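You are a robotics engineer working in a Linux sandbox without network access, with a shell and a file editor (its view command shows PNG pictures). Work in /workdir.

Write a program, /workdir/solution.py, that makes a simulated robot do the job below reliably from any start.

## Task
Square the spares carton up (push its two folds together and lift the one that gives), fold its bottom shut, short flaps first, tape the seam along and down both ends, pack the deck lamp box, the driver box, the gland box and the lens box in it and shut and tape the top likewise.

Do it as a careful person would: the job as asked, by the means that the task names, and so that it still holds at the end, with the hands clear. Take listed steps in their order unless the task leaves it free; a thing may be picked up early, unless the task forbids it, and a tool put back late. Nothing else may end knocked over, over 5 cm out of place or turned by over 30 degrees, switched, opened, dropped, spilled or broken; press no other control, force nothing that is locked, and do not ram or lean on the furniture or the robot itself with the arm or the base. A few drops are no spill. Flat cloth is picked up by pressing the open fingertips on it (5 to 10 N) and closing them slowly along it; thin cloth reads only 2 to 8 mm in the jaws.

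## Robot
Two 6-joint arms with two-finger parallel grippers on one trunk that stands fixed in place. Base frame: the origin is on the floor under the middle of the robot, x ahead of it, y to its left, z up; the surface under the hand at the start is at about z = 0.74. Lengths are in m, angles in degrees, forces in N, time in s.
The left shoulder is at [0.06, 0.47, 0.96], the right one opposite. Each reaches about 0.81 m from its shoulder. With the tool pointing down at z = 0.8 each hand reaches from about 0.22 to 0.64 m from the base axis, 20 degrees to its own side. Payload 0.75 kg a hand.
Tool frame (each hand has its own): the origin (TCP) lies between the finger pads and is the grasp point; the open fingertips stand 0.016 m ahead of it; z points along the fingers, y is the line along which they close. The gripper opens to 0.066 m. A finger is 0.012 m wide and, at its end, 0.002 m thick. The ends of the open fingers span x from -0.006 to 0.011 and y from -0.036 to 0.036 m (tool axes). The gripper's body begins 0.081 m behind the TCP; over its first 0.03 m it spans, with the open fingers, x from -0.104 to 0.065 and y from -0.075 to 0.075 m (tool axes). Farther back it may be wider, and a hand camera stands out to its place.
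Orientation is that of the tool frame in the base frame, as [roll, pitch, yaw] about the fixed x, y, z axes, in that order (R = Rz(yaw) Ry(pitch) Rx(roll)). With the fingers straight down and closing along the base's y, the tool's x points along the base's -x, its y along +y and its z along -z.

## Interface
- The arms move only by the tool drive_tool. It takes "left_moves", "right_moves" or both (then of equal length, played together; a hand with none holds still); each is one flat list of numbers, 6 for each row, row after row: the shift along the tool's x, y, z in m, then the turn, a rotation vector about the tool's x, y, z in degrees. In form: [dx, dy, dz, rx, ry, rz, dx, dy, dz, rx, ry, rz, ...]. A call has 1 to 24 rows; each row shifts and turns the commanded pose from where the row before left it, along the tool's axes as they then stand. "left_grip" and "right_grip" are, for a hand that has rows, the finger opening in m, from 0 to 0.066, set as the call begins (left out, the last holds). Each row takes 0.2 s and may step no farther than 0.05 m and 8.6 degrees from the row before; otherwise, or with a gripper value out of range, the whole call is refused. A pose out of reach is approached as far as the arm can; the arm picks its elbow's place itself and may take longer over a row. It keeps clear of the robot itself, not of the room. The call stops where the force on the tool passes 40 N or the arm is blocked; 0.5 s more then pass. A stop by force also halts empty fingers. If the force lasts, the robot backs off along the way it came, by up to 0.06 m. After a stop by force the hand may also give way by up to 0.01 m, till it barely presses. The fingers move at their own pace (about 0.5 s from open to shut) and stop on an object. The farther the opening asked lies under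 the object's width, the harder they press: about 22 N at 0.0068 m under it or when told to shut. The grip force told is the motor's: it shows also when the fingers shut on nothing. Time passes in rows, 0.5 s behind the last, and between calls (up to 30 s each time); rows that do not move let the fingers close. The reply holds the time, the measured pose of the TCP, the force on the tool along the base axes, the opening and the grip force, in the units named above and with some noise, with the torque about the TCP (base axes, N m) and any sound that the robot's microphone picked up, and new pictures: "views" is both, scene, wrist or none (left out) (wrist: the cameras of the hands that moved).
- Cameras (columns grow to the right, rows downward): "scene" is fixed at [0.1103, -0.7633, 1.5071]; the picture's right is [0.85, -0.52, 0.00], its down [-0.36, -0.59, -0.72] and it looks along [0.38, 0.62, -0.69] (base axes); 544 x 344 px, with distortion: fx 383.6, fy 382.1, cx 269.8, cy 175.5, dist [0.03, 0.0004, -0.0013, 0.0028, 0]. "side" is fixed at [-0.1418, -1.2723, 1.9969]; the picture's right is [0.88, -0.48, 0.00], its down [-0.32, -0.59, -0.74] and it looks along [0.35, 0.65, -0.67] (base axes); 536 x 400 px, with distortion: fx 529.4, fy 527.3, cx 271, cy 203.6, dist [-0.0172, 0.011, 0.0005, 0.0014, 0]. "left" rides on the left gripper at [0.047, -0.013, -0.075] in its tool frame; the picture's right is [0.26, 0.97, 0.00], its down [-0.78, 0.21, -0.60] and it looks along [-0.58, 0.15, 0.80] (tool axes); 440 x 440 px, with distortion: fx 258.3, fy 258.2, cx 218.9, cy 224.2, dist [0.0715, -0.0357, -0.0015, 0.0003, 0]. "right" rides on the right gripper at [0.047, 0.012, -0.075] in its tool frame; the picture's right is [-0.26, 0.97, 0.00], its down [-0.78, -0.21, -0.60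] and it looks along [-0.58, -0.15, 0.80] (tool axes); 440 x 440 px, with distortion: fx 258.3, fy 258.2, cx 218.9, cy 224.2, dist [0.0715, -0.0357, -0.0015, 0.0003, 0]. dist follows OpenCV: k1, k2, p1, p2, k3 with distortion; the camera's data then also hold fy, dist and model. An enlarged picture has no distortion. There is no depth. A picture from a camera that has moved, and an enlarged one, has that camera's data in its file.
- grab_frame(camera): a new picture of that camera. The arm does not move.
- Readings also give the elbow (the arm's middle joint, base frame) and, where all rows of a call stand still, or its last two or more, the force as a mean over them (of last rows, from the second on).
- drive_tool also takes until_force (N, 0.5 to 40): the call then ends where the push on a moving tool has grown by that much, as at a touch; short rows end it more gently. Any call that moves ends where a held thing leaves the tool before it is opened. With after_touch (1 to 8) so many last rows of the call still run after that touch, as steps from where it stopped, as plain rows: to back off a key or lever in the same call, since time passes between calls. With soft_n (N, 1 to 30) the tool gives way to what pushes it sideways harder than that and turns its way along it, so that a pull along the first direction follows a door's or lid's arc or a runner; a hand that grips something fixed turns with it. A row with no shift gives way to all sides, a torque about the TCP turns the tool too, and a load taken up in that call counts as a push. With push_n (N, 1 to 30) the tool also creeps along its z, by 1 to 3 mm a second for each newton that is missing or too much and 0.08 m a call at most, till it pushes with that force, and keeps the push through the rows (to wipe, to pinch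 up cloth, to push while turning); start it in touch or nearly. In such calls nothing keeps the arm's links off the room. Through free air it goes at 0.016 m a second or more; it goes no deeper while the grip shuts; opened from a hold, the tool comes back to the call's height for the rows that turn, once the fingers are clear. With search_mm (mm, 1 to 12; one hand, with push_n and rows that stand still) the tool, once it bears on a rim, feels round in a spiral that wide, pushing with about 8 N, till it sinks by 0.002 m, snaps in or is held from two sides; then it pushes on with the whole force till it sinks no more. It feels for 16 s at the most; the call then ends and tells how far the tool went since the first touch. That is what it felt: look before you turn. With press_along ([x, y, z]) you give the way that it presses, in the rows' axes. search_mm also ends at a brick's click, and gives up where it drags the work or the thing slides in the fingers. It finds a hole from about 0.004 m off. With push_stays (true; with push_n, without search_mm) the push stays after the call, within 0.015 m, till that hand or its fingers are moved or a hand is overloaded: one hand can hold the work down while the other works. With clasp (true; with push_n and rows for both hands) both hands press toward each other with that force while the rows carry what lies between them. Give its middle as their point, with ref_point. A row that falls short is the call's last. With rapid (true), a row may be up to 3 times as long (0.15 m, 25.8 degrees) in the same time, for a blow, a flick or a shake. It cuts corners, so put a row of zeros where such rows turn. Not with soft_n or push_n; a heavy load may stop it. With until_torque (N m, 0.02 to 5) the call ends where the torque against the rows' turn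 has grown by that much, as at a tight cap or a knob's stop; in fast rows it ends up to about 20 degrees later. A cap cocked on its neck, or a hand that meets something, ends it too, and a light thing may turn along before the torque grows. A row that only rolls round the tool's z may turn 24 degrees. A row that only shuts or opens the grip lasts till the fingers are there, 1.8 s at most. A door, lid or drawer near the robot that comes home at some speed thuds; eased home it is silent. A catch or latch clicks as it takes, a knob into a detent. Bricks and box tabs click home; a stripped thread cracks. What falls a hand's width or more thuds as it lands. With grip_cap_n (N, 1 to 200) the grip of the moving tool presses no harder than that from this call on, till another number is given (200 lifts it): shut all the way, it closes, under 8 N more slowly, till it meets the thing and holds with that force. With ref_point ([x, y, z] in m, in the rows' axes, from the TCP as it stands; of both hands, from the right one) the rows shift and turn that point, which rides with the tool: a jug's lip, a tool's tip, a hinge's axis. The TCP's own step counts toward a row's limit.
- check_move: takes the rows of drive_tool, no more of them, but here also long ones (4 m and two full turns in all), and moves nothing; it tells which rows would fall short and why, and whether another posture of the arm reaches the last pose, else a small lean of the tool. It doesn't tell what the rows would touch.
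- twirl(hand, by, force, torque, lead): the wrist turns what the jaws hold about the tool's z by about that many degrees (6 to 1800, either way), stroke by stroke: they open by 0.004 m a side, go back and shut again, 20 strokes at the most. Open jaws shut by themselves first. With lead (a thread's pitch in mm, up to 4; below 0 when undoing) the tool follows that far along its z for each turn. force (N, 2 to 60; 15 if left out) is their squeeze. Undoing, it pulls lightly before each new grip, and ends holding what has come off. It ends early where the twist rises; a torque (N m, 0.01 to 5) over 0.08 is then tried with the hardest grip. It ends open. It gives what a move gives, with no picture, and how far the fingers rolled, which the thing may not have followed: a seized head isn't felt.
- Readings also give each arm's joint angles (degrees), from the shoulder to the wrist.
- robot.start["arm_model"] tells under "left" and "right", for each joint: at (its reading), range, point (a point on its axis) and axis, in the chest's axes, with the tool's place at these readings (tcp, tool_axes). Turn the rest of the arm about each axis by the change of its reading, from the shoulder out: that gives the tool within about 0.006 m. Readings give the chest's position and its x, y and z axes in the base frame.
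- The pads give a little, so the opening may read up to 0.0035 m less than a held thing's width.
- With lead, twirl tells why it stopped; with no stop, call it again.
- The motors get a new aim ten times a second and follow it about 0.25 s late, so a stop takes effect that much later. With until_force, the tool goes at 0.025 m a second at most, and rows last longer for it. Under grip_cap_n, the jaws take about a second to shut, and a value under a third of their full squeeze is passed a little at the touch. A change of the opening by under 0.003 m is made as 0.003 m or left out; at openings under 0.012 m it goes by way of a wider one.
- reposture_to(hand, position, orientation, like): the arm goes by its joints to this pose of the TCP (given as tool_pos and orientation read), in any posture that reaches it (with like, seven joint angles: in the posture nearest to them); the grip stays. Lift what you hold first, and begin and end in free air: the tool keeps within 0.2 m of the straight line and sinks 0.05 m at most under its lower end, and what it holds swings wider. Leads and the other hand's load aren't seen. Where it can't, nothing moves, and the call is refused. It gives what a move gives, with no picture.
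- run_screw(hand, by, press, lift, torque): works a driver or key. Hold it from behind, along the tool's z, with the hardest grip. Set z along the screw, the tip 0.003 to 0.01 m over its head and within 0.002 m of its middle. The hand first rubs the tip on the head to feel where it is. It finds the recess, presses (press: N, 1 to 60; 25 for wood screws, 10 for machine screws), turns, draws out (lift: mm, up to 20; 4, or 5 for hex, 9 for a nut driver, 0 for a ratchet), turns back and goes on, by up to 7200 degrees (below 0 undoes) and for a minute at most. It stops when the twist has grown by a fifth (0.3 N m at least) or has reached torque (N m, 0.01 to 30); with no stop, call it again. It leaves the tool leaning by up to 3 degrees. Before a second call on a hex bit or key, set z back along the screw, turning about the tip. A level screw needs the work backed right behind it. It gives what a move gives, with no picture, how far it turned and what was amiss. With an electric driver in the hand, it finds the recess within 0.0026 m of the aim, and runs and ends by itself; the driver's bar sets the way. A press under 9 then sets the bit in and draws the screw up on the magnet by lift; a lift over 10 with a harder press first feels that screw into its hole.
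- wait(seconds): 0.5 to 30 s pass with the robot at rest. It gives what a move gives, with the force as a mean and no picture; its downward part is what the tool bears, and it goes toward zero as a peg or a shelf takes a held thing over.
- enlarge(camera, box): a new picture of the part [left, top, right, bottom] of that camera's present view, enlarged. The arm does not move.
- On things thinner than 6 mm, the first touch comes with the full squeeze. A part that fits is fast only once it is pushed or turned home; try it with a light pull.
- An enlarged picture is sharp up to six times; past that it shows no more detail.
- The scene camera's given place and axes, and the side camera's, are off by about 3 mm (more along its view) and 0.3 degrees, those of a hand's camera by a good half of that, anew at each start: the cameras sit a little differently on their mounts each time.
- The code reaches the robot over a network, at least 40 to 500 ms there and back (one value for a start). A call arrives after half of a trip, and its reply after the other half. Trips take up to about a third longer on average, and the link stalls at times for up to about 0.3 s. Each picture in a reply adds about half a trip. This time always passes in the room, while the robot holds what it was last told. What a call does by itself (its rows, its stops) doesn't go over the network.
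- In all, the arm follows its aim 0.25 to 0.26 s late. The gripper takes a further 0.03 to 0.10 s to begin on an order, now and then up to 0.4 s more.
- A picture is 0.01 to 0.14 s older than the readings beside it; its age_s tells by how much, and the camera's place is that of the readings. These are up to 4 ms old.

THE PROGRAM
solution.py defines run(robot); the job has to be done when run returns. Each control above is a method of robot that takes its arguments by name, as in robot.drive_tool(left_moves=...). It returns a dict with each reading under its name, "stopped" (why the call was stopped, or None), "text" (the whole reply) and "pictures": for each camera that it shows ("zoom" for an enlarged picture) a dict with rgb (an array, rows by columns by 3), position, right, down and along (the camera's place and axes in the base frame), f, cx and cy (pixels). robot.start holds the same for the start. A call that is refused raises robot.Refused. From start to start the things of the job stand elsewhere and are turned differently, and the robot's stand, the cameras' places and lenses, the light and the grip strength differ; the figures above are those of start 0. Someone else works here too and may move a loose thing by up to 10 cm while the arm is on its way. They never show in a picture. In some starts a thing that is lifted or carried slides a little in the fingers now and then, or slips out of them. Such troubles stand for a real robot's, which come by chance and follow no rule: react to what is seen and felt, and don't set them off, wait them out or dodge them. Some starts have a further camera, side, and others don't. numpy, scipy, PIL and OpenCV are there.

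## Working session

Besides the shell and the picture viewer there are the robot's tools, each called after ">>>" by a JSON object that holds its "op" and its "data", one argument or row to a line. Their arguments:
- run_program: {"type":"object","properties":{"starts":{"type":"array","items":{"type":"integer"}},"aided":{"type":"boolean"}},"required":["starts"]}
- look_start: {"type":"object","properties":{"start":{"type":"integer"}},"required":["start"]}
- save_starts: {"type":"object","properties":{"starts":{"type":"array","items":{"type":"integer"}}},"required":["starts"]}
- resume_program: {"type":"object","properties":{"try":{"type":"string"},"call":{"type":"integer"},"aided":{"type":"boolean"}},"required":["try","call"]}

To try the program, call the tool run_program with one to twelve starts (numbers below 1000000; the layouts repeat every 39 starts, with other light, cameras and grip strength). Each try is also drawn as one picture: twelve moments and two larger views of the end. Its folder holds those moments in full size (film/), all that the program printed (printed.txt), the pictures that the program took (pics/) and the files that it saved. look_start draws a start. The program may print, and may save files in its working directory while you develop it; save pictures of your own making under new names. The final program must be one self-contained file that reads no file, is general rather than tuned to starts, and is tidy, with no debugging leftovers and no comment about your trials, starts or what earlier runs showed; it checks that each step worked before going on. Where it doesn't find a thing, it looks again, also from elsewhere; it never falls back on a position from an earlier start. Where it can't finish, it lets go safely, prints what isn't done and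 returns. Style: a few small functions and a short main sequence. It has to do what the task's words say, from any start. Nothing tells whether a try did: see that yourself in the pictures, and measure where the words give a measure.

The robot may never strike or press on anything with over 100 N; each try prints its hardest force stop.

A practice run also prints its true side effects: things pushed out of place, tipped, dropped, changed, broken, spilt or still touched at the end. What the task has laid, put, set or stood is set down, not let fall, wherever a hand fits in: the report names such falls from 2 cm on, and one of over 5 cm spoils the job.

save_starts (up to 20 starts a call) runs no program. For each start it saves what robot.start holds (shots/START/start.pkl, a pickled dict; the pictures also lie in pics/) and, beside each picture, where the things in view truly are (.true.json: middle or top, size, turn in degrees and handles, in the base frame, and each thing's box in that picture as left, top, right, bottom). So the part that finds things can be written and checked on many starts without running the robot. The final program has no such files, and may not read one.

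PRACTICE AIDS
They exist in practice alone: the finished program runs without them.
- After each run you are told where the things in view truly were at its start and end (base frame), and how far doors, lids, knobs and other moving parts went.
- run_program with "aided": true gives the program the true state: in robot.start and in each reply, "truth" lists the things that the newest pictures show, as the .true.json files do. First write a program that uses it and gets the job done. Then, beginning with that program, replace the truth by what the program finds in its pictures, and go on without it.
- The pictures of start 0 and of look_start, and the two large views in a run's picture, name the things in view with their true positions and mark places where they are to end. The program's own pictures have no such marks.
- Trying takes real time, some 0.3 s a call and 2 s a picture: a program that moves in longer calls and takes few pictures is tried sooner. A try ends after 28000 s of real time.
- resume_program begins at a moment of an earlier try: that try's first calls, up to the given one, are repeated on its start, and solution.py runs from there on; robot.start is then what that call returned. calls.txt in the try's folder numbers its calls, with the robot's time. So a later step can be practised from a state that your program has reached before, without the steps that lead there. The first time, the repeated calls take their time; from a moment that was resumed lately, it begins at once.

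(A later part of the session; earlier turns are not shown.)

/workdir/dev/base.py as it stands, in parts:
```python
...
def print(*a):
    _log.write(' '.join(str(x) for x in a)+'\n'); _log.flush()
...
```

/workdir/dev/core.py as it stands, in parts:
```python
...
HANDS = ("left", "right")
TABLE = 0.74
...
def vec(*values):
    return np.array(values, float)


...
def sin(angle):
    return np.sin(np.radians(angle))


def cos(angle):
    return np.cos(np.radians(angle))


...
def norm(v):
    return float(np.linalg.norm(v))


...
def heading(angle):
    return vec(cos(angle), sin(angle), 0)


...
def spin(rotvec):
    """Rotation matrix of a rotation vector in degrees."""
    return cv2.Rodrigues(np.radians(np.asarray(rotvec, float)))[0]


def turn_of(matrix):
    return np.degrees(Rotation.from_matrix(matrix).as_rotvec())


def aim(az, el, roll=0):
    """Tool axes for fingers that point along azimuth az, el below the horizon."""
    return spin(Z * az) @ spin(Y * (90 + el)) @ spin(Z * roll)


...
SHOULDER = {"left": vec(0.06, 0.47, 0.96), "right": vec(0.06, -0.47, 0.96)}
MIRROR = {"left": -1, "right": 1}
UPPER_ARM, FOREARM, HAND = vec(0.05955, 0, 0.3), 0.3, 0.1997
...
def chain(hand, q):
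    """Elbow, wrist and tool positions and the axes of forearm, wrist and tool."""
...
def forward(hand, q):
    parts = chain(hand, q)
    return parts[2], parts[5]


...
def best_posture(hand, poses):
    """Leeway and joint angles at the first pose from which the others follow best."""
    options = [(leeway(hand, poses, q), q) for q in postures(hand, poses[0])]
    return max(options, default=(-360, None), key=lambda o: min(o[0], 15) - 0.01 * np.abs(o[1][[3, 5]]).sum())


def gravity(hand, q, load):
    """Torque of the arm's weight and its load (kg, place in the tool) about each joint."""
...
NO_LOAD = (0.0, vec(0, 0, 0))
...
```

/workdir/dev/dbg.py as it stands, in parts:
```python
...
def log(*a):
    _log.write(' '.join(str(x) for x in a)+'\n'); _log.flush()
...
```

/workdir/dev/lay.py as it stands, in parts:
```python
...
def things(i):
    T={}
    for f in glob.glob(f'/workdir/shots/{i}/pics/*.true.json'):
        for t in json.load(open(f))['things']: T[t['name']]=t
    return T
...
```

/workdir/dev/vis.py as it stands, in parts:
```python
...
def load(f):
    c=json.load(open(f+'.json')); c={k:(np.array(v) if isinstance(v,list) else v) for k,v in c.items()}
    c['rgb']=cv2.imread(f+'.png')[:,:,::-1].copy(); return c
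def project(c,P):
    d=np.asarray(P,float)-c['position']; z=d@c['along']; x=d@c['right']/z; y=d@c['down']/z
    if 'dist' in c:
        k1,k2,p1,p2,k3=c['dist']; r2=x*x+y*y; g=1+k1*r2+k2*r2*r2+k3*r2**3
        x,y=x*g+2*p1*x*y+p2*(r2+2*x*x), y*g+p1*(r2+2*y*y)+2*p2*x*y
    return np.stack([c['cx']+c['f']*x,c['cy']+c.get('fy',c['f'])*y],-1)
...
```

View /workdir/pics/t.png

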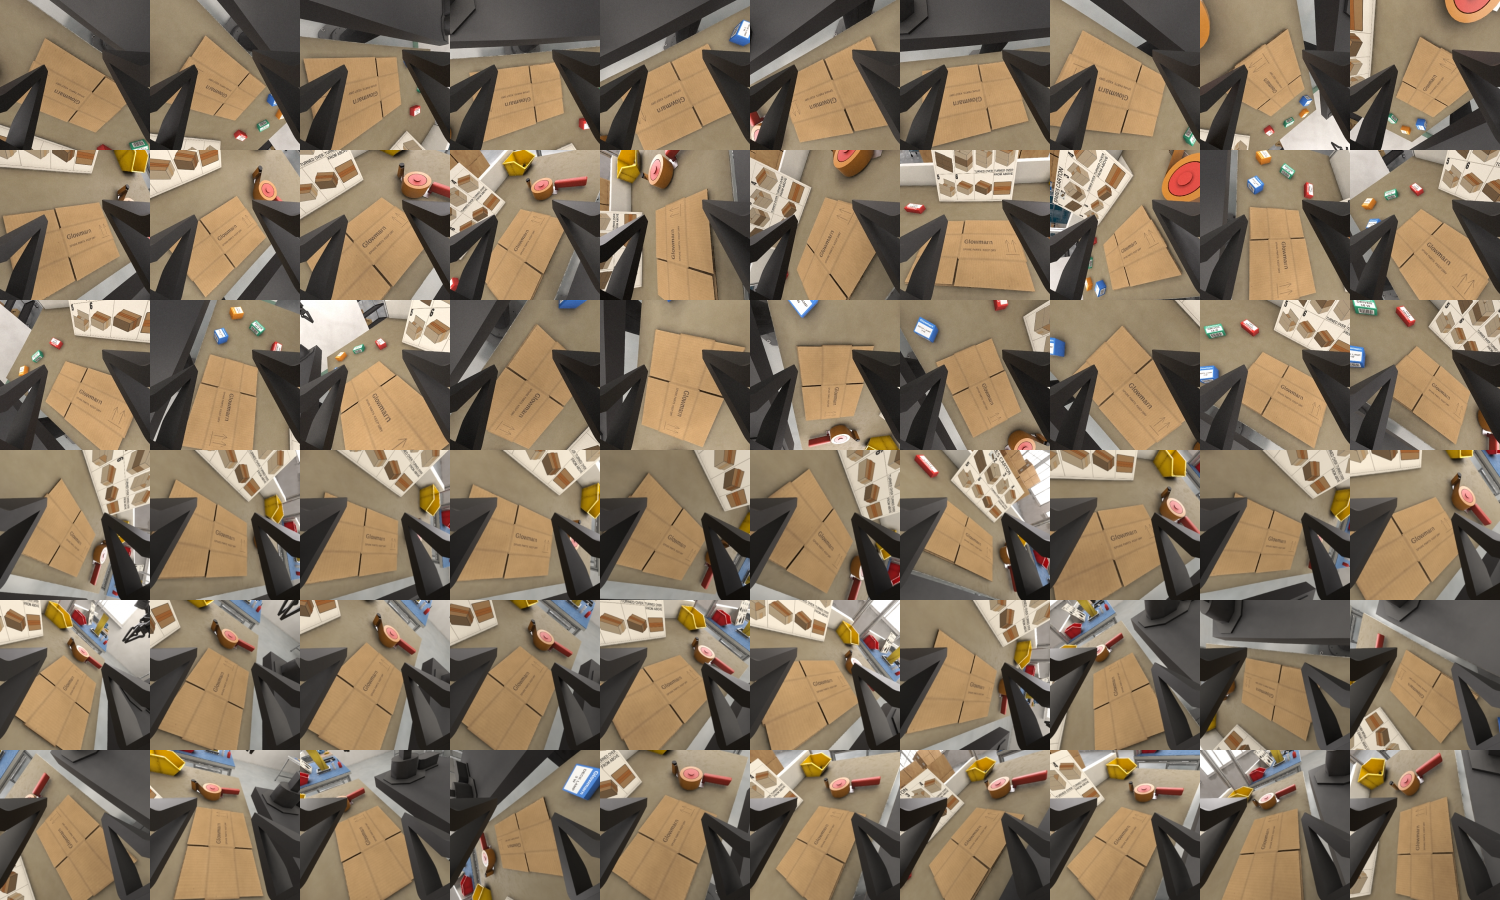

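```bash
cd /workdir; python3 - <<'E'
import sys; sys.path.insert(0,'dev')
from vis import *
from lay import things
import pickle
np.set_printoptions(precision=2,suppress=True,linewidth=170)
def ch(px):
    px=np.log(px.astype(float)+2); return np.array([px[0]-px[1],px[1]-px[2],np.exp(px[1])])
rows=[]
H=np.zeros((300,300))
for i in range(39):
    t=things(i).get('spares carton')
    if not t: continue
    a=np.radians(t['yaw']); e=np.array([np.cos(a),np.sin(a),0]); f=np.array([-e[1],e[0],0]); c0=np.array(t['centre'])+0.075*e
    c=pickle.load(open(f'shots/{i}/start.pkl','rb'))['pictures']['right']
    def samp(P):
        uv=project(c,P).round().astype(int); ok=(uv>=0).all(1)&(uv<440).all(1); px=c['rgb'][uv[ok,1],uv[ok,0]]; px=px[px[:,0]>80]
        return ch(np.median(px,0)) if len(px)>3 else np.full(3,np.nan)
    g=np.linspace(-1,1,12)
    A=samp(np.array([c0+0.13*x*e+0.08*y*f for x in g for y in g]))
    B=samp(np.array([c0+0.24*x*e+0.17*y*f for x in g for y in g if abs(x)==1 or abs(y)==1]))
    rows.append(np.r_[i,A,B,A[:2]-B[:2]])
R=np.array(rows); print(R[::2]); print(np.nanmedian(R,0),np.nanstd(R,0))
D=pickle.load(open('runs/033_start24/cal.pkl','rb'))
o=[]
for d in D[3::12]:
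    x=np.log(cv2.GaussianBlur(d['pic']['rgb'].astype(np.float32),(0,0),0.8)+2)
    o.append(np.vstack([d['pic']['rgb'][:,:,::-1],cv2.applyColorMap(np.clip((x[...,0]-x[...,2])*220,0,255).astype(np.uint8),cv2.COLORMAP_TURBO)]))
cv2.imwrite('pics/t.png',cv2.resize(np.hstack(o),None,fx=0.7,fy=0.7))
E
```

```text
[[  0.     0.23   0.37 155.     0.12   0.26 142.     0.11   0.12]
 [  2.     0.23   0.32 131.     0.11   0.19 119.     0.12   0.13]
 [  4.     0.21   0.36 138.     0.11   0.22 117.     0.1    0.14]
 [  6.     0.22   0.34 153.5    0.12   0.21 132.     0.11   0.13]
 [  8.     0.16   0.32 151.     0.05   0.18 137.     0.11   0.14]
 [ 10.     0.23   0.36 152.     0.12   0.23 136.     0.1    0.13]
 [ 12.     0.22   0.36 133.     0.11   0.23 123.5    0.11   0.13]
 [ 14.     0.22   0.35 151.     0.11   0.23 137.     0.11   0.13]
 [ 16.     0.29   0.39 149.     0.18   0.3  134.     0.11   0.09]
 [ 19.     0.23   0.34 144.     0.12   0.2  124.5    0.11   0.13]
 [ 21.     0.2    0.33 165.5    0.1    0.19 145.5    0.1    0.14]
 [ 23.     0.23   0.37 146.     0.1    0.21 138.5    0.13   0.16]
 [ 25.     0.2    0.31 159.     0.08   0.19 143.     0.12   0.11]
 [ 28.     0.21   0.34 148.     0.09   0.21 142.     0.12   0.13]
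 [ 30.     0.2    0.32 152.     0.09   0.18 138.     0.11   0.14]
 [ 32.     0.26   0.38 137.     0.14   0.2  122.     0.11   0.18]
 [ 34.     0.22   0.34 143.     0.1    0.22 132.     0.12   0.12]
 [ 36.     0.13   0.33 124.     0.01   0.19 116.     0.12   0.14]
 [ 38.     0.19   0.31 129.     0.1    0.2  119.5    0.08   0.11]]
[ 19.     0.22   0.35 144.5    0.11   0.21 132.     0.11   0.13] [11.47  0.03  0.02 10.57  0.03  0.03  8.75  0.01  0.02]
```

View /workdir/pics/t.png

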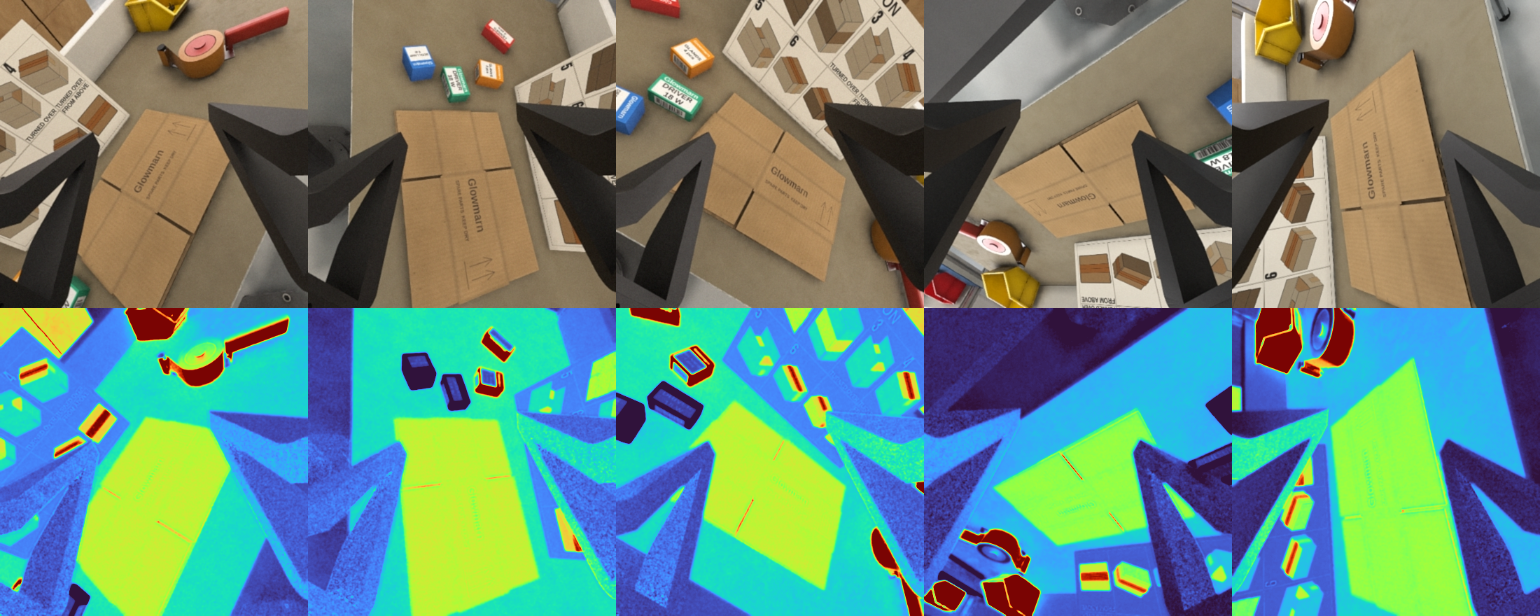

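```bash
cd /workdir; cat > dev/sight.py <<'E'


# ------------------------------------------------------------------- sight

class View:
    """A picture, its camera, and how far off that camera may be from where it is said to be."""

    def __init__(self, picture, pivot=None, doubt=(0.3, 0.003)):
        self.eye = vec(*picture["position"])
        self.axes = np.column_stack([picture[key] for key in ("right", "down", "along")])
        self.lens = np.array([[picture["f"], 0, picture["cx"]],
                              [0, picture.get("fy", picture["f"]), picture["cy"]], [0, 0, 1]])
        self.dist = vec(*picture.get("dist", [0] * 5))
        self.pivot = self.eye if pivot is None else pivot
        self.doubt, self.off = np.repeat(doubt, 3), np.zeros(6)
        self.rgb = cv2.GaussianBlur(picture["rgb"].astype(np.float32), (0, 0), 0.8) + 2
        red, green, blue = np.log(self.rgb).transpose(2, 0, 1)
        self.tint, self.hue = red - blue, red - 2 * green + blue

    def camera(self, off=None):
        off = self.off if off is None else off
        turn = spin(off[:3])
        return self.pivot + turn @ (self.eye - self.pivot) + off[3:], turn @ self.axes

    def pixels(self, points):
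        eye, axes = self.camera()
        local = (points - eye) @ axes
        x, y = np.moveaxis(local[..., :2] / np.maximum(local[..., 2:], 1e-3), -1, 0)
        k1, k2, p1, p2, _ = self.dist
        r2 = np.minimum(x * x + y * y, 1.8)
        gain = 1 + k1 * r2 + k2 * r2 * r2
        return (self.lens[0, 2] + self.lens[0, 0] * (x * gain + 2 * p1 * x * y + p2 * (r2 + 2 * x * x)),
                self.lens[1, 2] + self.lens[1, 1] * (y * gain + 2 * p2 * x * y + p1 * (r2 + 2 * y * y)))

    def sample(self, image, points):
        """The image's values where the points appear; NaN outside it."""
        columns, rows = self.pixels(points)
        return ndimage.map_coordinates(image, [rows, columns], order=1, cval=np.nan)

    def card(self):
        """1 on card or tape, 0 on other things, NaN on the dark robot."""
        bright = self.rgb[..., 0] > 90
        counts, levels = np.histogram(self.tint[bright], 60, (0.2, 0.8))
        counts = ndimage.gaussian_filter1d(counts.astype(float), 2)
        level = levels[24 + np.argmax(np.sqrt(counts[24:]) * (1 + np.sqrt(counts[:36])) ** 0.3)]
        share = np.clip((self.tint - level) / 0.2 + 1.1, 0, 1) * (np.abs(self.hue + 0.1) < 0.3)
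        robot = (self.rgb[..., 0] < 45) | (self.rgb[..., 0] < 85) & (self.tint < level - 0.3)
        robot = ndimage.binary_dilation(ndimage.binary_opening(robot, iterations=3), iterations=2)
        return np.where(robot, np.nan, share)


def panel(corner, one, other):
    return np.array([corner, corner + one, corner + one + other, corner + other])


def block(middle, axes, size):
    """The six faces of a cuboid."""
    e = (axes * size).T
    return np.array([panel(middle - e.sum(0) / 2 + far * e[i], e[i - 1], e[i - 2])
                     for i in range(3) for far in (0, 1)])


def hits(panels, eye, rays):
    """For each ray the multiple of it at which it first meets a panel; infinite if it meets none."""
    one, other = panels[:, 1] - panels[:, 0], panels[:, 3] - panels[:, 0]
    inverse = np.linalg.inv(np.stack([one, other, np.cross(one, other)], -1))
    start, along = np.einsum("fij,fj->fi", inverse, eye - panels[:, 0]), np.einsum("fij,nj->nfi", inverse, rays)
    far = -start[:, 2] / np.where(along[..., 2] == 0, 1e-12, along[..., 2])
    at = start[:, :2] + far[..., None] * along[..., :2]
    return np.where((far > 0) & (np.abs(at - 0.5) <= 0.5).all(-1), far, np.inf).min(1)


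def edge_points(panels, count=14):
    edges = np.roll(panels, -1, 1) - panels
    points = panels[:, :, None] + edges[:, :, None] * ((np.arange(count) + 0.5) / count)[:, None]
    return points.reshape(-1, 3), np.repeat(edges.reshape(-1, 3), count, 0)


def match_outline(view, image, panels, span):
    """Where the thing's outline lies in the image, searched within span pixels of the model's."""
    eye, axes = view.camera()
    points, edges = edge_points(panels)
    rays, across = points - eye, np.cross(points - eye, edges)
    length = np.linalg.norm(across, axis=1) / np.linalg.norm(rays, axis=1)
    across /= (length * view.lens[0, 0] + 1e-12)[:, None]
    ahead, behind = (np.isfinite(hits(panels, eye, rays + k * across)) for k in (1, -1))
    index = np.flatnonzero(ahead != behind)
    across = across[index] * np.where(behind[index], 1, -1)[:, None]
    steps = np.arange(-span - 4, span + 5)
    values = view.sample(image, points[index, None] + across[:, None] * steps[:, None])
    windows = np.lib.stride_tricks.sliding_window_view(values, 9, axis=1)
    contrast = np.nan_to_num(windows @ vec(1, 1, 1, 1, 0, -1, -1, -1, -1) / 4)
    best = np.argmax(contrast - 0.3 * np.abs(steps[4:-4]) / span, 1)
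    rows = np.arange(len(index))
    found, in_sight = contrast[rows, best] > 0.55, np.isfinite(windows[:, span]).all(1)
    offset = np.nan_to_num(steps[4 + best] + windows[rows, best, 2:7].sum(1) - 2.5)
    normals = np.cross(rays[index] + across * offset[:, None], edges[index])
    normals /= np.linalg.norm(normals, axis=1, keepdims=True)
    weight = length[index] / np.linalg.norm(rays[index], axis=1)
    good = found & in_sight & (np.abs(offset) < 2.2)
    return index[found], normals[found] @ axes, np.sqrt(weight[found]), weight[good].sum(), weight[in_sight].sum()


def fit(views, images, model, guess, spread, spans=(40, 28, 18, 12, 8, 5, 4)):
    """Model values, refined with the cameras, whose outline fits the images; and the share of it that does."""
    count, doubts = len(guess), np.concatenate([spread] + [view.doubt for view in views])
    x = np.concatenate([np.zeros(count)] + [view.off / view.doubt for view in views])
    for span in spans:
        panels = model(guess + x[:count] * spread)
        matches = [match_outline(view, image, panels, span) for view, image in zip(views, images)]

        def misfit(x):
            points, parts = edge_points(model(guess + x[:count] * spread))[0], [x]
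            for view, off, (index, normals, weight, _, _) in zip(views, (x * doubts)[count:].reshape(-1, 6), matches):
                eye, axes = view.camera(off)
                local = (points[index] - eye) @ axes
                error = view.lens[0, 0] * (local * normals).sum(1) / np.linalg.norm(local, axis=1)
                parts.append(0.8 * weight * error / (1 + (4 * error / span) ** 2) ** 0.25)
            return np.concatenate(parts)

        x = least_squares(misfit, x, method="lm", max_nfev=5 * (len(x) + 1), diff_step=None).x
        for view, off in zip(views, (x * doubts)[count:].reshape(-1, 6)):
            view.off = off
    good, in_sight = np.sum([match[3:] for match in matches], 0)
    return guess + x[:count] * spread, good / (in_sight + 0.2)
E
cat > dev/lab.py <<'E'
import sys,pickle,json,glob
exec(open('/workdir/dev/core.py').read()); exec(open('/workdir/dev/sight.py').read())
np.set_printoptions(precision=3,suppress=True,linewidth=170)
def draw(view,panels,col=(0,255,0),im=None):
    if im is None: im=np.clip(view.rgb[:,:,::-1],0,255).astype(np.uint8).copy()
    u,v=view.pixels(edge_points(panels,40)[0])
    for a,b in zip(u,v):
        if 0<=a<im.shape[1]-1 and 0<=b<im.shape[0]-1: im[int(round(b)),int(round(a))]=col
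    return im
def sheet(ims,cols,sc=1,f='/workdir/pics/t.png'):
    ims=[cv2.resize(i,None,fx=sc,fy=sc,interpolation=cv2.INTER_AREA) for i in ims]
    H=max(i.shape[0] for i in ims);W=max(i.shape[1] for i in ims)
    ims=[cv2.copyMakeBorder(i,0,H-i.shape[0],0,W-i.shape[1],0) for i in ims]
    while len(ims)%cols: ims.append(ims[0]*0)
    cv2.imwrite(f,np.vstack([np.hstack(ims[i:i+cols]) for i in range(0,len(ims),cols)]))
E
cat > /tmp/c.py <<'E'
exec(open('/workdir/dev/lab.py').read())
import time
def flat(v):
    c=vec(v[0],v[1],TABLE); f=heading(v[2]); u=heading(v[2]+90)
    P=[panel(c-0.127*f-0.108*u+Z*0.002,0.254*f,0.216*u),
       panel(c-0.123*f-0.036*u+Z*0.0105,0.246*f,0.142*u-Z*0.005),
       panel(c-0.127*f-0.258*u+Z*0.011,0.254*f,0.216*u+Z*0.002),
       panel(c-0.123*f-0.256*u+Z*0.006,0.246*f,0.142*u-Z*0.005),
       panel(c-0.05*f-0.261*u+Z*0.007,0.1*f,0.372*u-Z*0.003)]
    return np.array(P)
out=[]; ims=[]
for s in (10,24,35):
    D=pickle.load(open(f'/workdir/runs/033_start{s}/cal.pkl','rb'))
    for k,d in enumerate(D):
        t=d['T']['spares carton']; g=vec(*t['centre'][:2],t['yaw']+90)
        p,R=d['pose']; V=View(d['pic'],p-HAND*R[:,2],(5,0.012)); im=V.card()
        t0=time.time(); th,q=fit([V],[im],flat,g,vec(1e-5,1e-5,1e-3))
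        out.append(dict(s=s,hand=d['hand'],q=d['q'],pose=d['pose'],off=V.off,quality=q))
        if s==10: print(k,d['hand'][0],d['q'].round(),V.off[:3].round(1),(V.off[3:]*1e3).round(),'%.2f %.2fs'%(q,time.time()-t0)) if k%3==0 else 0
        if k%15==3: ims.append(draw(V,flat(g)))
pickle.dump(out,open('/tmp/cal.pkl','wb')); sheet(ims,4)
print(np.sort([o['quality'] for o in out])[:30].round(2))
E
python3 /tmp/c.py
```

```text
0 r [ 36. -15. 132.  -3.  73. -12.] [ 1.2  4.4 -2.2] [12. -5.  1.] 0.98 0.08s
3 r [ 18.  -6. 114.  24.  94.   4.] [ 3.2  3.4 -0.5] [ 9. -6.  2.] 0.98 0.09s
6 r [ 20.  24.  81.  26. 114.  16.] [ 3.1  4.7 -0.4] [20. -7. -0.] 0.93 0.11s
9 r [  -1.   -3.  112.    2.   54. -135.] [ 2.9  2.7 -1.5] [ 7. -5.  1.] 0.99 0.07s
12 r [ 70.  15. 112. -61.  87. -59.] [-0.9 -0.1 -5.2] [ 3. -7. -8.] 0.96 0.10s
15 r [ 81.  -6. 158. -69.  72.  11.] [-1.2 -0.6 -5.6] [13. -3. -2.] 0.99 0.08s
18 r [ 28. -34. 145.  59.  39.  60.] [3.5 2.1 0.5] [ 9. -2.  0.] 1.00 0.06s
21 r [ 13. -14. 126.  54.  69.  49.] [3.8 1.5 0.4] [ 9. -4.  3.] 0.99 0.07s
24 r [41. 22. 87. 20. 70. 98.] [ 2.3  4.  -0.5] [ 13. -13.   2.] 1.00 0.07s
27 r [ 34.   3. 113.  17.  32. 138.] [ 2.6  3.6 -1.7] [ 10. -14.  -2.] 0.99 0.10s
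30 l [ 75.  32.  85. -61.  53. -27.] [-3.2  0.6 -1.5] [-2. 38. -1.] 0.75 0.16s
33 l [ 70.  49.  49. -46.  54. -80.] [-0.7 -0.2 -1.1] [-2. -2.  3.] 0.99 0.07s
36 l [ 93.  50.  56. -75.  90. -44.] [-3.1  1.3 -1.8] [-3. 38. 20.] 0.88 0.13s
39 l [  64.   54.   41.  -24.   30. -138.] [-0.8 -0.3 -0.9] [-2. -2.  0.] 0.99 0.08s
42 l [  53.   48.   55. -119.  -22.  -51.] [ 1.5  0.8 -2.1] [-1. -4.  0.] 0.99 0.07s
45 l [  74.   35.   92. -119.   40.  -27.] [ 0.8 -0.3 -2.1] [-11.  -3.   2.] 0.99 0.07s
48 l [58. 37. 60. 46. 71. 32.] [ 0.7 -1.5  0.9] [-8. -4. -1.] 0.98 0.09s
51 l [45. 48. 57. 88. 49. 78.] [1.5 0.2 0.1] [-1. -3. -2.] 0.99 0.07s
54 l [ 69.  46.  51. 164. -21.   3.] [ 1.7 -0.4  0.3] [-9. -5. -0.] 0.99 0.09s
57 l [ 79.  38.  74.  78. -26.  86.] [-0.4 -1.9  0.3] [-13.  -1.  -7.] 0.98 0.08s
[0.53 0.63 0.75 0.83 0.86 0.88 0.88 0.88 0.88 0.89 0.89 0.91 0.93 0.93 0.94 0.94 0.95 0.95 0.95 0.95 0.95 0.95 0.96 0.96 0.96 0.96 0.96 0.96 0.97 0.97]
```

View /workdir/pics/t.png

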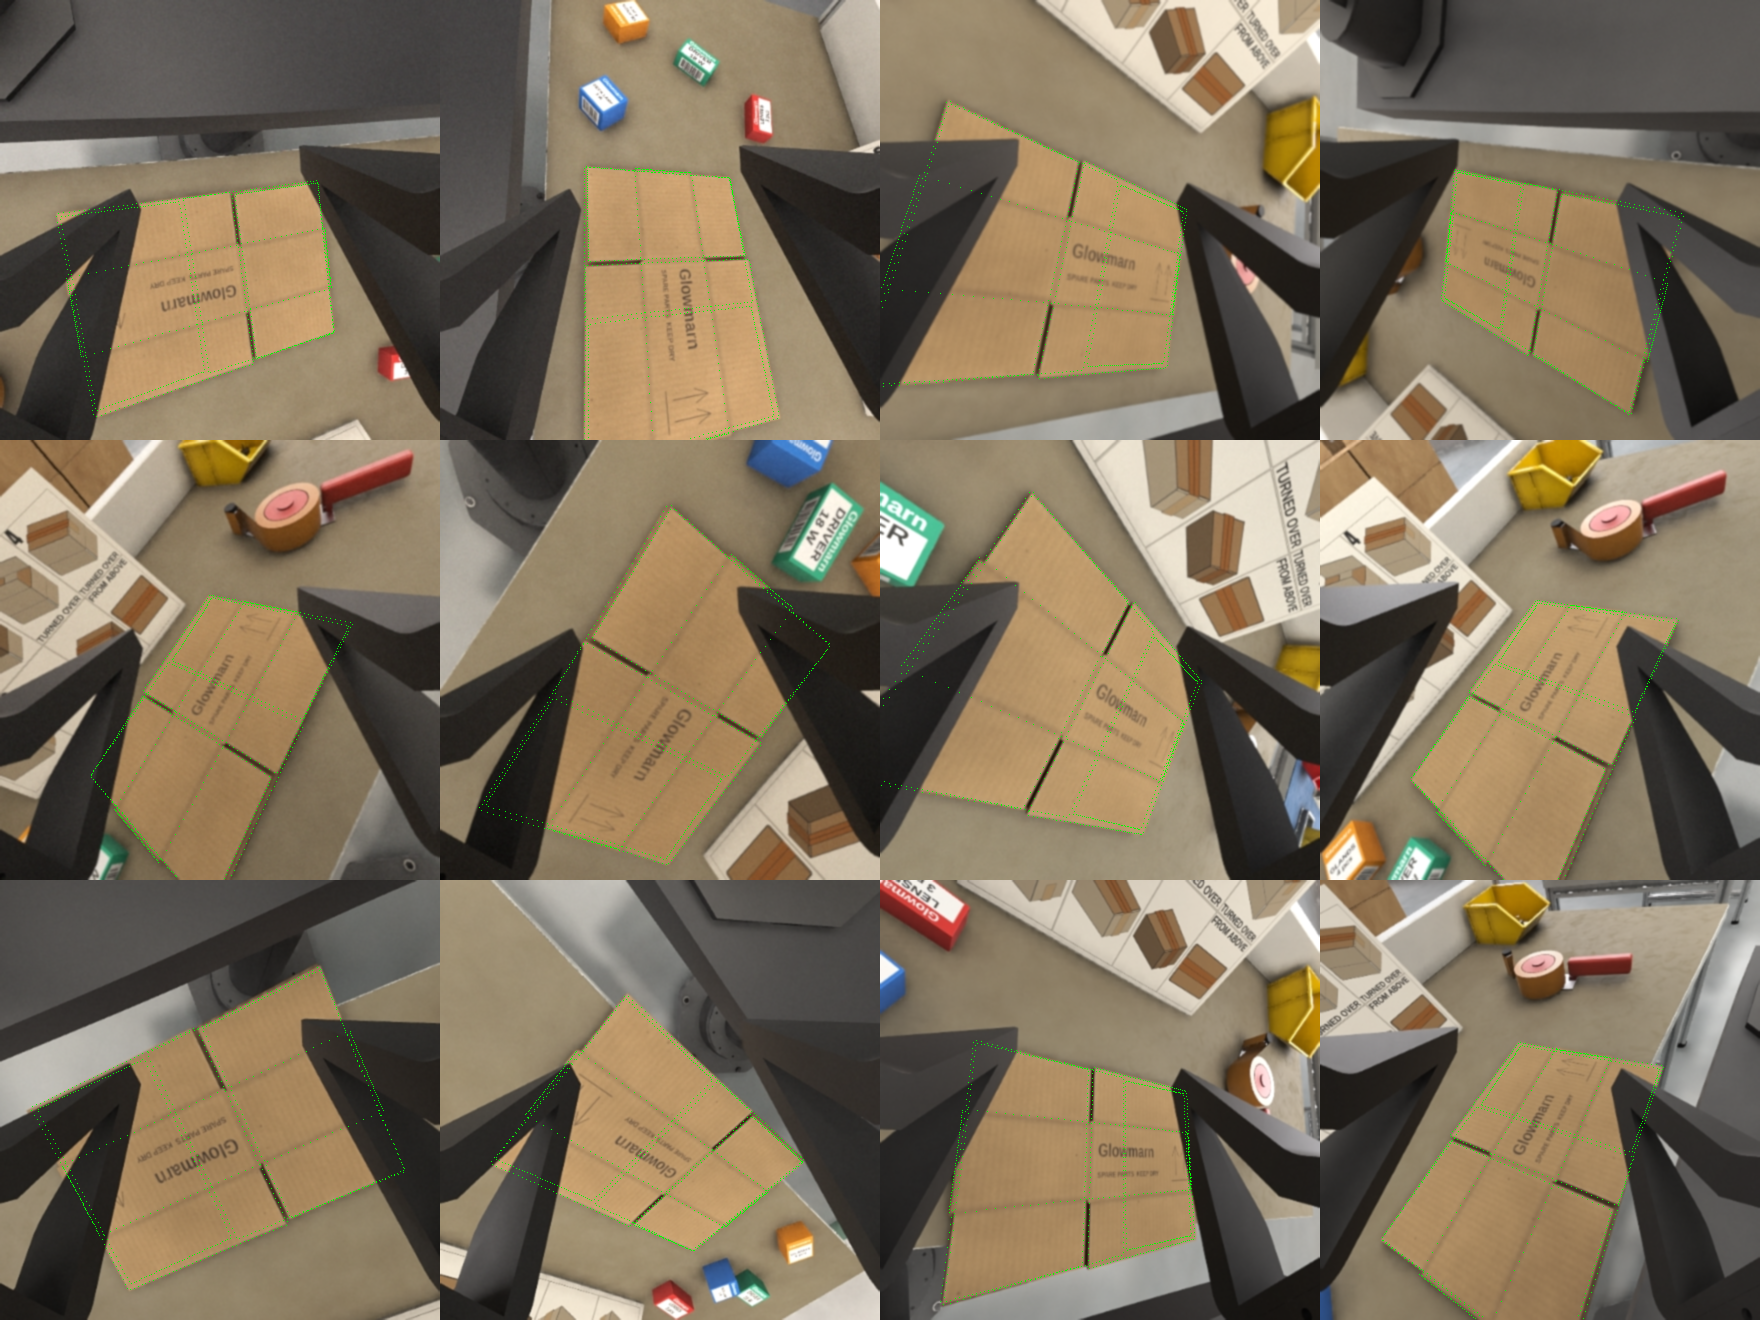

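```bash
cat > /tmp/c2.py <<'E'
exec(open('/workdir/dev/lab.py').read())
np.set_printoptions(precision=1,suppress=True,linewidth=170)
C=pickle.load(open('/tmp/cal.pkl','rb'))
def jac(h,q):
    e,w,p,fore,rolled,tool=chain(h,q); s=MIRROR[h]
    ax=[(SHOULDER[h],Z*s),(SHOULDER[h],fore[:,1]),(e,fore[:,1]),(w,s*fore[:,2]),(w,rolled[:,1]),(w,s*tool[:,2])]
    return np.array([np.r_[a,np.radians(np.cross(a,w-o))] for o,a in ax]).T, w,p,tool
for s in (10,24,35):
  for h in HANDS:
    D=[c for c in C if c['s']==s and c['hand']==h and c['quality']>0.94]
    print('start',s,h,len(D))
    for name in ('none','const','const+sign','const+sign+lin','const+sign+cyc'):
        A=[];B=[];TT=[]
        for c in D:
            J,w,p,R=jac(h,c['q']); tau=gravity(h,c['q'],NO_LOAD); sg=np.tanh(tau/0.08)
            cols=[np.zeros((6,1))]
            if 'const' in name: cols+=[J,np.r_[np.zeros((3,3)),np.eye(3)*0.005],np.r_[R*0.3,np.zeros((3,3))]]
            if 'sign' in name: cols+=[(J*sg)[:,3:5]]
            if 'lin' in name: cols+=[(J*tau)[:,1:5]]
            if 'cyc' in name: cols+=[J*sin(c['q']),J*cos(c['q'])]
            M=np.hstack(cols)
            # error at the carton point (well observed) and rotation
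            pt=p+R@vec(-0.15,0,0.17); L=np.eye(6); L[3:,:3]=np.radians(np.array([np.cross(e,pt-w) for e in np.eye(3)]).T)
            W=np.diag([1/0.5]*3+[1/0.002]*3)@L
            A.append(W@M); B.append(W@c['off'])
        A=np.vstack(A); B=np.concatenate(B); n=A.shape[1]; wt=np.ones(len(B))
        for _ in range(5):
            x=np.linalg.lstsq(np.vstack([A*wt[:,None],np.eye(n)/2]),np.r_[B*wt,np.zeros(n)],rcond=None)[0]; r=A@x-B; wt=1/np.sqrt(1+(r/2)**2)
        r=r.reshape(-1,6)
        print('  %-15s rot %.2f pos %.1f'%(name,np.median(np.linalg.norm(r[:,:3],axis=1))*0.5,np.median(np.linalg.norm(r[:,3:],axis=1))*2),x[1:7],x[7:10]*5,x[13:])
E
python3 /tmp/c2.py
```

```text
start 10 left 28
  none            rot 1.82 pos 11.2 [] [] []
  const           rot 0.51 pos 1.6 [ 0.8  0.5 -0.3 -1.6 -1.2  1. ] [-0.8  1.9  2.2] []
  const+sign      rot 0.55 pos 1.5 [ 0.8  0.4 -0.2 -1.6 -1.2  1. ] [-0.5  1.6  2.1] [0.1 0. ]
  const+sign+lin  rot 0.55 pos 1.5 [ 0.8  0.3 -0.3 -1.6 -1.2  1. ] [-0.5  1.4  1.9] [ 0.1  0.1  0.   0.   0.  -0.2]
  const+sign+cyc  rot 0.48 pos 1.3 [ 0.1 -0.2 -0.1 -1.6 -1.1  1.1] [ 0.3 -0.5 -1.1] [-0.  -0.   0.9  0.3  0.5  0.1  0.3 -0.  -0.2 -0.3 -0.   0.1 -0.1 -0.1]
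start 10 right 29
  none            rot 4.70 pos 23.9 [] [] []
  const           rot 0.56 pos 1.9 [-0.5 -0.7 -0.2  3.7  3.3 -0.3] [ 9.9 -4.1 -4.9] []
  const+sign      rot 0.55 pos 1.9 [-0.5 -0.7 -0.2  3.7  3.3 -0.3] [10.  -4.  -4.8] [0. 0.]
  const+sign+lin  rot 0.54 pos 1.9 [-0.5 -0.8  0.2  3.6  3.3 -0.3] [10.1 -3.9 -4.9] [-0.1  0.   0.  -0.1  0.3  0.1]
  const+sign+cyc  rot 0.55 pos 1.6 [-0.7 -1.3  0.6  3.5  3.3 -0.2] [10.8 -3.5 -4.3] [ 0.1 -0.   0.2  0.2 -0.4  0.1 -0.2 -0.2  0.1  0.4  0.4  0.1  0.1 -0.1]
start 24 left 23
  none            rot 2.39 pos 17.6 [] [] []
  const           rot 0.34 pos 1.6 [-0.9 -0.9  0.2  2.7 -0.7 -3.7] [-5.6 -0.4 -7.2] []
  const+sign      rot 0.35 pos 1.6 [-0.9 -0.9  0.2  2.7 -0.7 -3.7] [-5.6 -0.5 -7.2] [0. 0.]
  const+sign+lin  rot 0.32 pos 1.7 [-0.9 -2.   0.7  2.7 -0.7 -3.6] [-5.  -1.1 -8.4] [-0.   0.1  0.1 -0.   0.2 -0.1]
  const+sign+cyc  rot 0.33 pos 1.3 [-1.3 -0.5  0.1  2.6 -0.6 -3.7] [-6.7 -0.5 -6.5] [ 0.1  0.   0.  -0.2  0.1  0.1 -0.5  0.1  0.6 -0.5  0.4  0.1 -0.   0.1]
start 24 right 27
  none            rot 2.62 pos 15.5 [] [] []
  const           rot 0.53 pos 2.2 [-0.9  0.1 -0.1  2.6 -0.4 -1.1] [-2.7 -1.   0.7] []
  const+sign      rot 0.47 pos 2.1 [-0.9 -0.   0.1  2.6 -0.5 -1.1] [-1.8 -0.4  1.2] [0.1 0.1]
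  const+sign+lin  rot 0.49 pos 1.8 [-1.   0.4 -0.2  2.6 -0.4 -1.2] [-2.3 -0.5  1.7] [-0.1 -0.  -0.1  0.   0.7  0.5]
  const+sign+cyc  rot 0.46 pos 1.8 [-1.  -0.8 -0.   2.7 -0.5 -1.1] [-2.4 -0.6  1.5] [ 0.1  0.1  0.1 -0.2 -0.   0.1 -0.  -0.  -0.   1.   0.  -0.1  0.1 -0. ]
start 35 left 30
  none            rot 4.60 pos 20.8 [] [] []
  const           rot 0.78 pos 2.7 [ 0.   0.7 -0.3 -0.   1.7 -3.8] [4.2 3.  7.6] []
  const+sign      rot 0.84 pos 2.6 [ 0.   0.6 -0.2 -0.   1.6 -3.9] [4.4 2.6 7.4] [0.1 0.1]
  const+sign+lin  rot 0.81 pos 2.7 [ 0.   0.8  0.1 -0.1  1.6 -3.9] [4.2 3.4 8.4] [ 0.1  0.   0.  -0.2 -0.1  0.2]
  const+sign+cyc  rot 0.76 pos 1.9 [-0.2  0.1  0.2 -0.1  1.7 -3.8] [5.3 1.3 6.2] [ 0.   0.   0.6  0.8 -0.   0.2  0.4  0.  -0.7 -0.3 -0.8  0.2 -0.2  0.1]
start 35 right 28
  none            rot 6.62 pos 21.5 [] [] []
  const           rot 1.28 pos 3.0 [ 1.2  0.4 -0.3 -3.7 -2.1 -2.9] [-8.2  3.3  0.1] []
  const+sign      rot 1.14 pos 2.5 [ 1.2  0.3 -0.1 -3.6 -2.1 -2.9] [-7.1  4.3  0.9] [0.3 0.2]
  const+sign+lin  rot 1.10 pos 2.7 [ 1.1 -0.  -0.  -3.7 -2.1 -3. ] [-5.9  5.9  2.1] [-0.  -0.2  0.   0.1  1.8  2. ]
  const+sign+cyc  rot 1.15 pos 2.8 [ 1.4  0.3 -0.5 -3.8 -1.4 -2.8] [-5.9  5.   1. ] [-0.   0.2  0.1 -0.1  0.6 -0.6 -0.6 -0.1 -0.5 -0.1 -0.1  0.1 -0.2 -0.2]
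```

```bash
cat > /tmp/c3.py <<'E'
exec(open('/workdir/dev/lab.py').read())
np.set_printoptions(precision=1,suppress=True,linewidth=170)
C=pickle.load(open('/tmp/cal.pkl','rb'))
from lay import things
def solve(D,c0,fix=False):
    def res(x):
        o=[x[3:]/np.tile([0.9,0.7,0.5,2.5,2.5,2.5],2)]
        T=spin(Z*x[2]); c=c0+vec(x[0],x[1],0)
        for d in D:
            h=d['hand']; z=x[3:9] if h=='left' else x[9:]
            p0,R0=forward(h,d['q']); p1,R1=forward(h,d['q']+z); E=R1@R0.T
            w=d['pose'][0]-HAND*d['pose'][1][:,2]; M=spin(d['off'][:3])
            # the carton as the read hand would have it
            seen=w+M.T@(c0-w-d['off'][3:])
            r=np.r_[turn_of(E@M.T@T.T)/0.5,(p1+E@(seen-p0)-c)/0.002]
            o.append(r/(1+r@r/16)**0.25)
        return np.concatenate(o)
    return least_squares(res,np.zeros(15),x_scale=np.r_[0.01,0.01,np.ones(13)]).x
import sys; sys.path.insert(0,'/workdir/dev')
rng=np.random.default_rng(0)
test={'left':[(vec(0.37,0.1,0.76),aim(-90,70)),(vec(0.5,0.25,0.76),aim(-20,85)),(vec(0.37,0.08,0.85),aim(-70,10,90))],'right':[(vec(0.37,-0.3,0.76),aim(90,80,-45)),(vec(0.4,-0.6,0.77),aim(10,78)),(vec(0.37,-0.14,0.85),aim(70,10,90))]}
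def tipsat(x):
    return np.array([forward(h,best_posture(h,[P])[1]+(x[3:9] if h=='left' else x[9:]))[0]-P[0] for h in HANDS for P in test[h]])
for s in (10,24,35):
    t=things(s)['spares carton']; c0=vec(*t['centre'][:2],TABLE)+0.075*heading(t['yaw'])
    D=[c for c in C if c['s']==s and c['quality']>0.85]
    xa=solve(D,c0); print(s,'carton',xa[:2]*1e3,xa[2].round(1),xa[3:9],xa[9:]); ref=tipsat(xa); print(np.linalg.norm(ref,axis=1)*1e3)
    for n in (2,3,4,6):
        E=[]
        for _ in range(10):
            S=[d for h in HANDS for d in rng.choice([d for d in D if d['hand']==h],n,replace=False)]
            E.append(np.linalg.norm(tipsat(solve(S,c0))-ref,axis=1)*1e3)
        print('  ',n,np.mean(E,0),np.max(E,0))
E
cd /workdir/dev; PYTHONPATH=/workdir/dev python3 /tmp/c3.py
```

```text
Traceback (most recent call last):
  File "/tmp/c3.py", line 1, in <module>
    exec(open('/workdir/dev/lab.py').read())
    ~~~~^^^^^^^^^^^^^^^^^^^^^^^^^^^^^^^^^^^^
  File "<string>", line 2, in <module>
  File "<string>", line 3, in <module>
ModuleNotFoundError: No module named 'cv2'
```

```bash
cd /workdir; sed -i "1i import sys; sys.path.insert(0,'/workdir/dev')" /tmp/c3.py; python3 /tmp/c3.py
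```

```text
10 carton [-5.3 -3.7] -0.6 [ 1.2  0.   0.2 -1.5 -1.3  0.9] [-1.9  0.  -0.4  3.6  3.2 -0.8]
[ 6.   7.4 16.   5.7  6.7 29.9]
   2 [2.2 2.2 3.  4.6 4.7 7.4] [ 4.   4.7  9.7 11.2 11.2 16.6]
   3 [1.4 1.5 1.4 2.1 2.1 3.2] [2.7 2.9 3.7 3.6 3.6 5.4]
   4 [1.6 1.6 1.9 2.  2.  3.3] [4.3 4.4 5.8 3.5 3.6 6.2]
   6 [0.9 0.9 0.9 1.2 1.2 1.9] [1.6 1.6 1.4 2.2 2.2 3.4]
24 carton [ 4.9 -2.6] -0.2 [-0.8  0.2 -0.7  2.8 -0.8 -4.1] [-1.4 -0.1 -0.   2.6 -0.5 -1.5]
[10.2  6.8 17.4  6.6  7.1 19.4]
   2 [4.8 4.2 6.2 3.  3.1 3.8] [10.4  8.6 13.7  5.2  5.2  7.4]
   3 [2.4 2.1 3.  1.8 1.9 2.3] [3.  2.8 4.9 2.7 2.8 3.4]
   4 [2.1 2.  2.1 1.6 1.6 1.8] [2.8 2.8 3.1 2.2 2.2 3.1]
   6 [1.4 1.3 1.4 1.5 1.5 1.9] [2.1 2.  2.1 2.3 2.4 2.9]
35 carton [6.2 1.4] 1.2 [-0.8 -0.3  0.3 -0.2  1.6 -3.8] [ 1.9  0.7 -0.7 -3.7 -2.1 -3.5]
[ 7.5 10.   8.7  8.9 10.  26.8]
   2 [4.3 4.2 5.1 5.  5.1 6. ] [ 8.4  7.7 12.   6.5  6.9 10.7]
   3 [4.  4.2 4.8 4.5 4.6 5.7] [ 6.5  6.9  8.1  7.6  7.8 13.6]
   4 [2.3 2.4 2.5 3.2 3.2 3.9] [3.7 4.  4.1 6.6 6.8 8.3]
   6 [1.9 1.8 2.2 2.6 2.6 3.2] [3.1 3.2 4.5 3.7 3.7 4.9]
```

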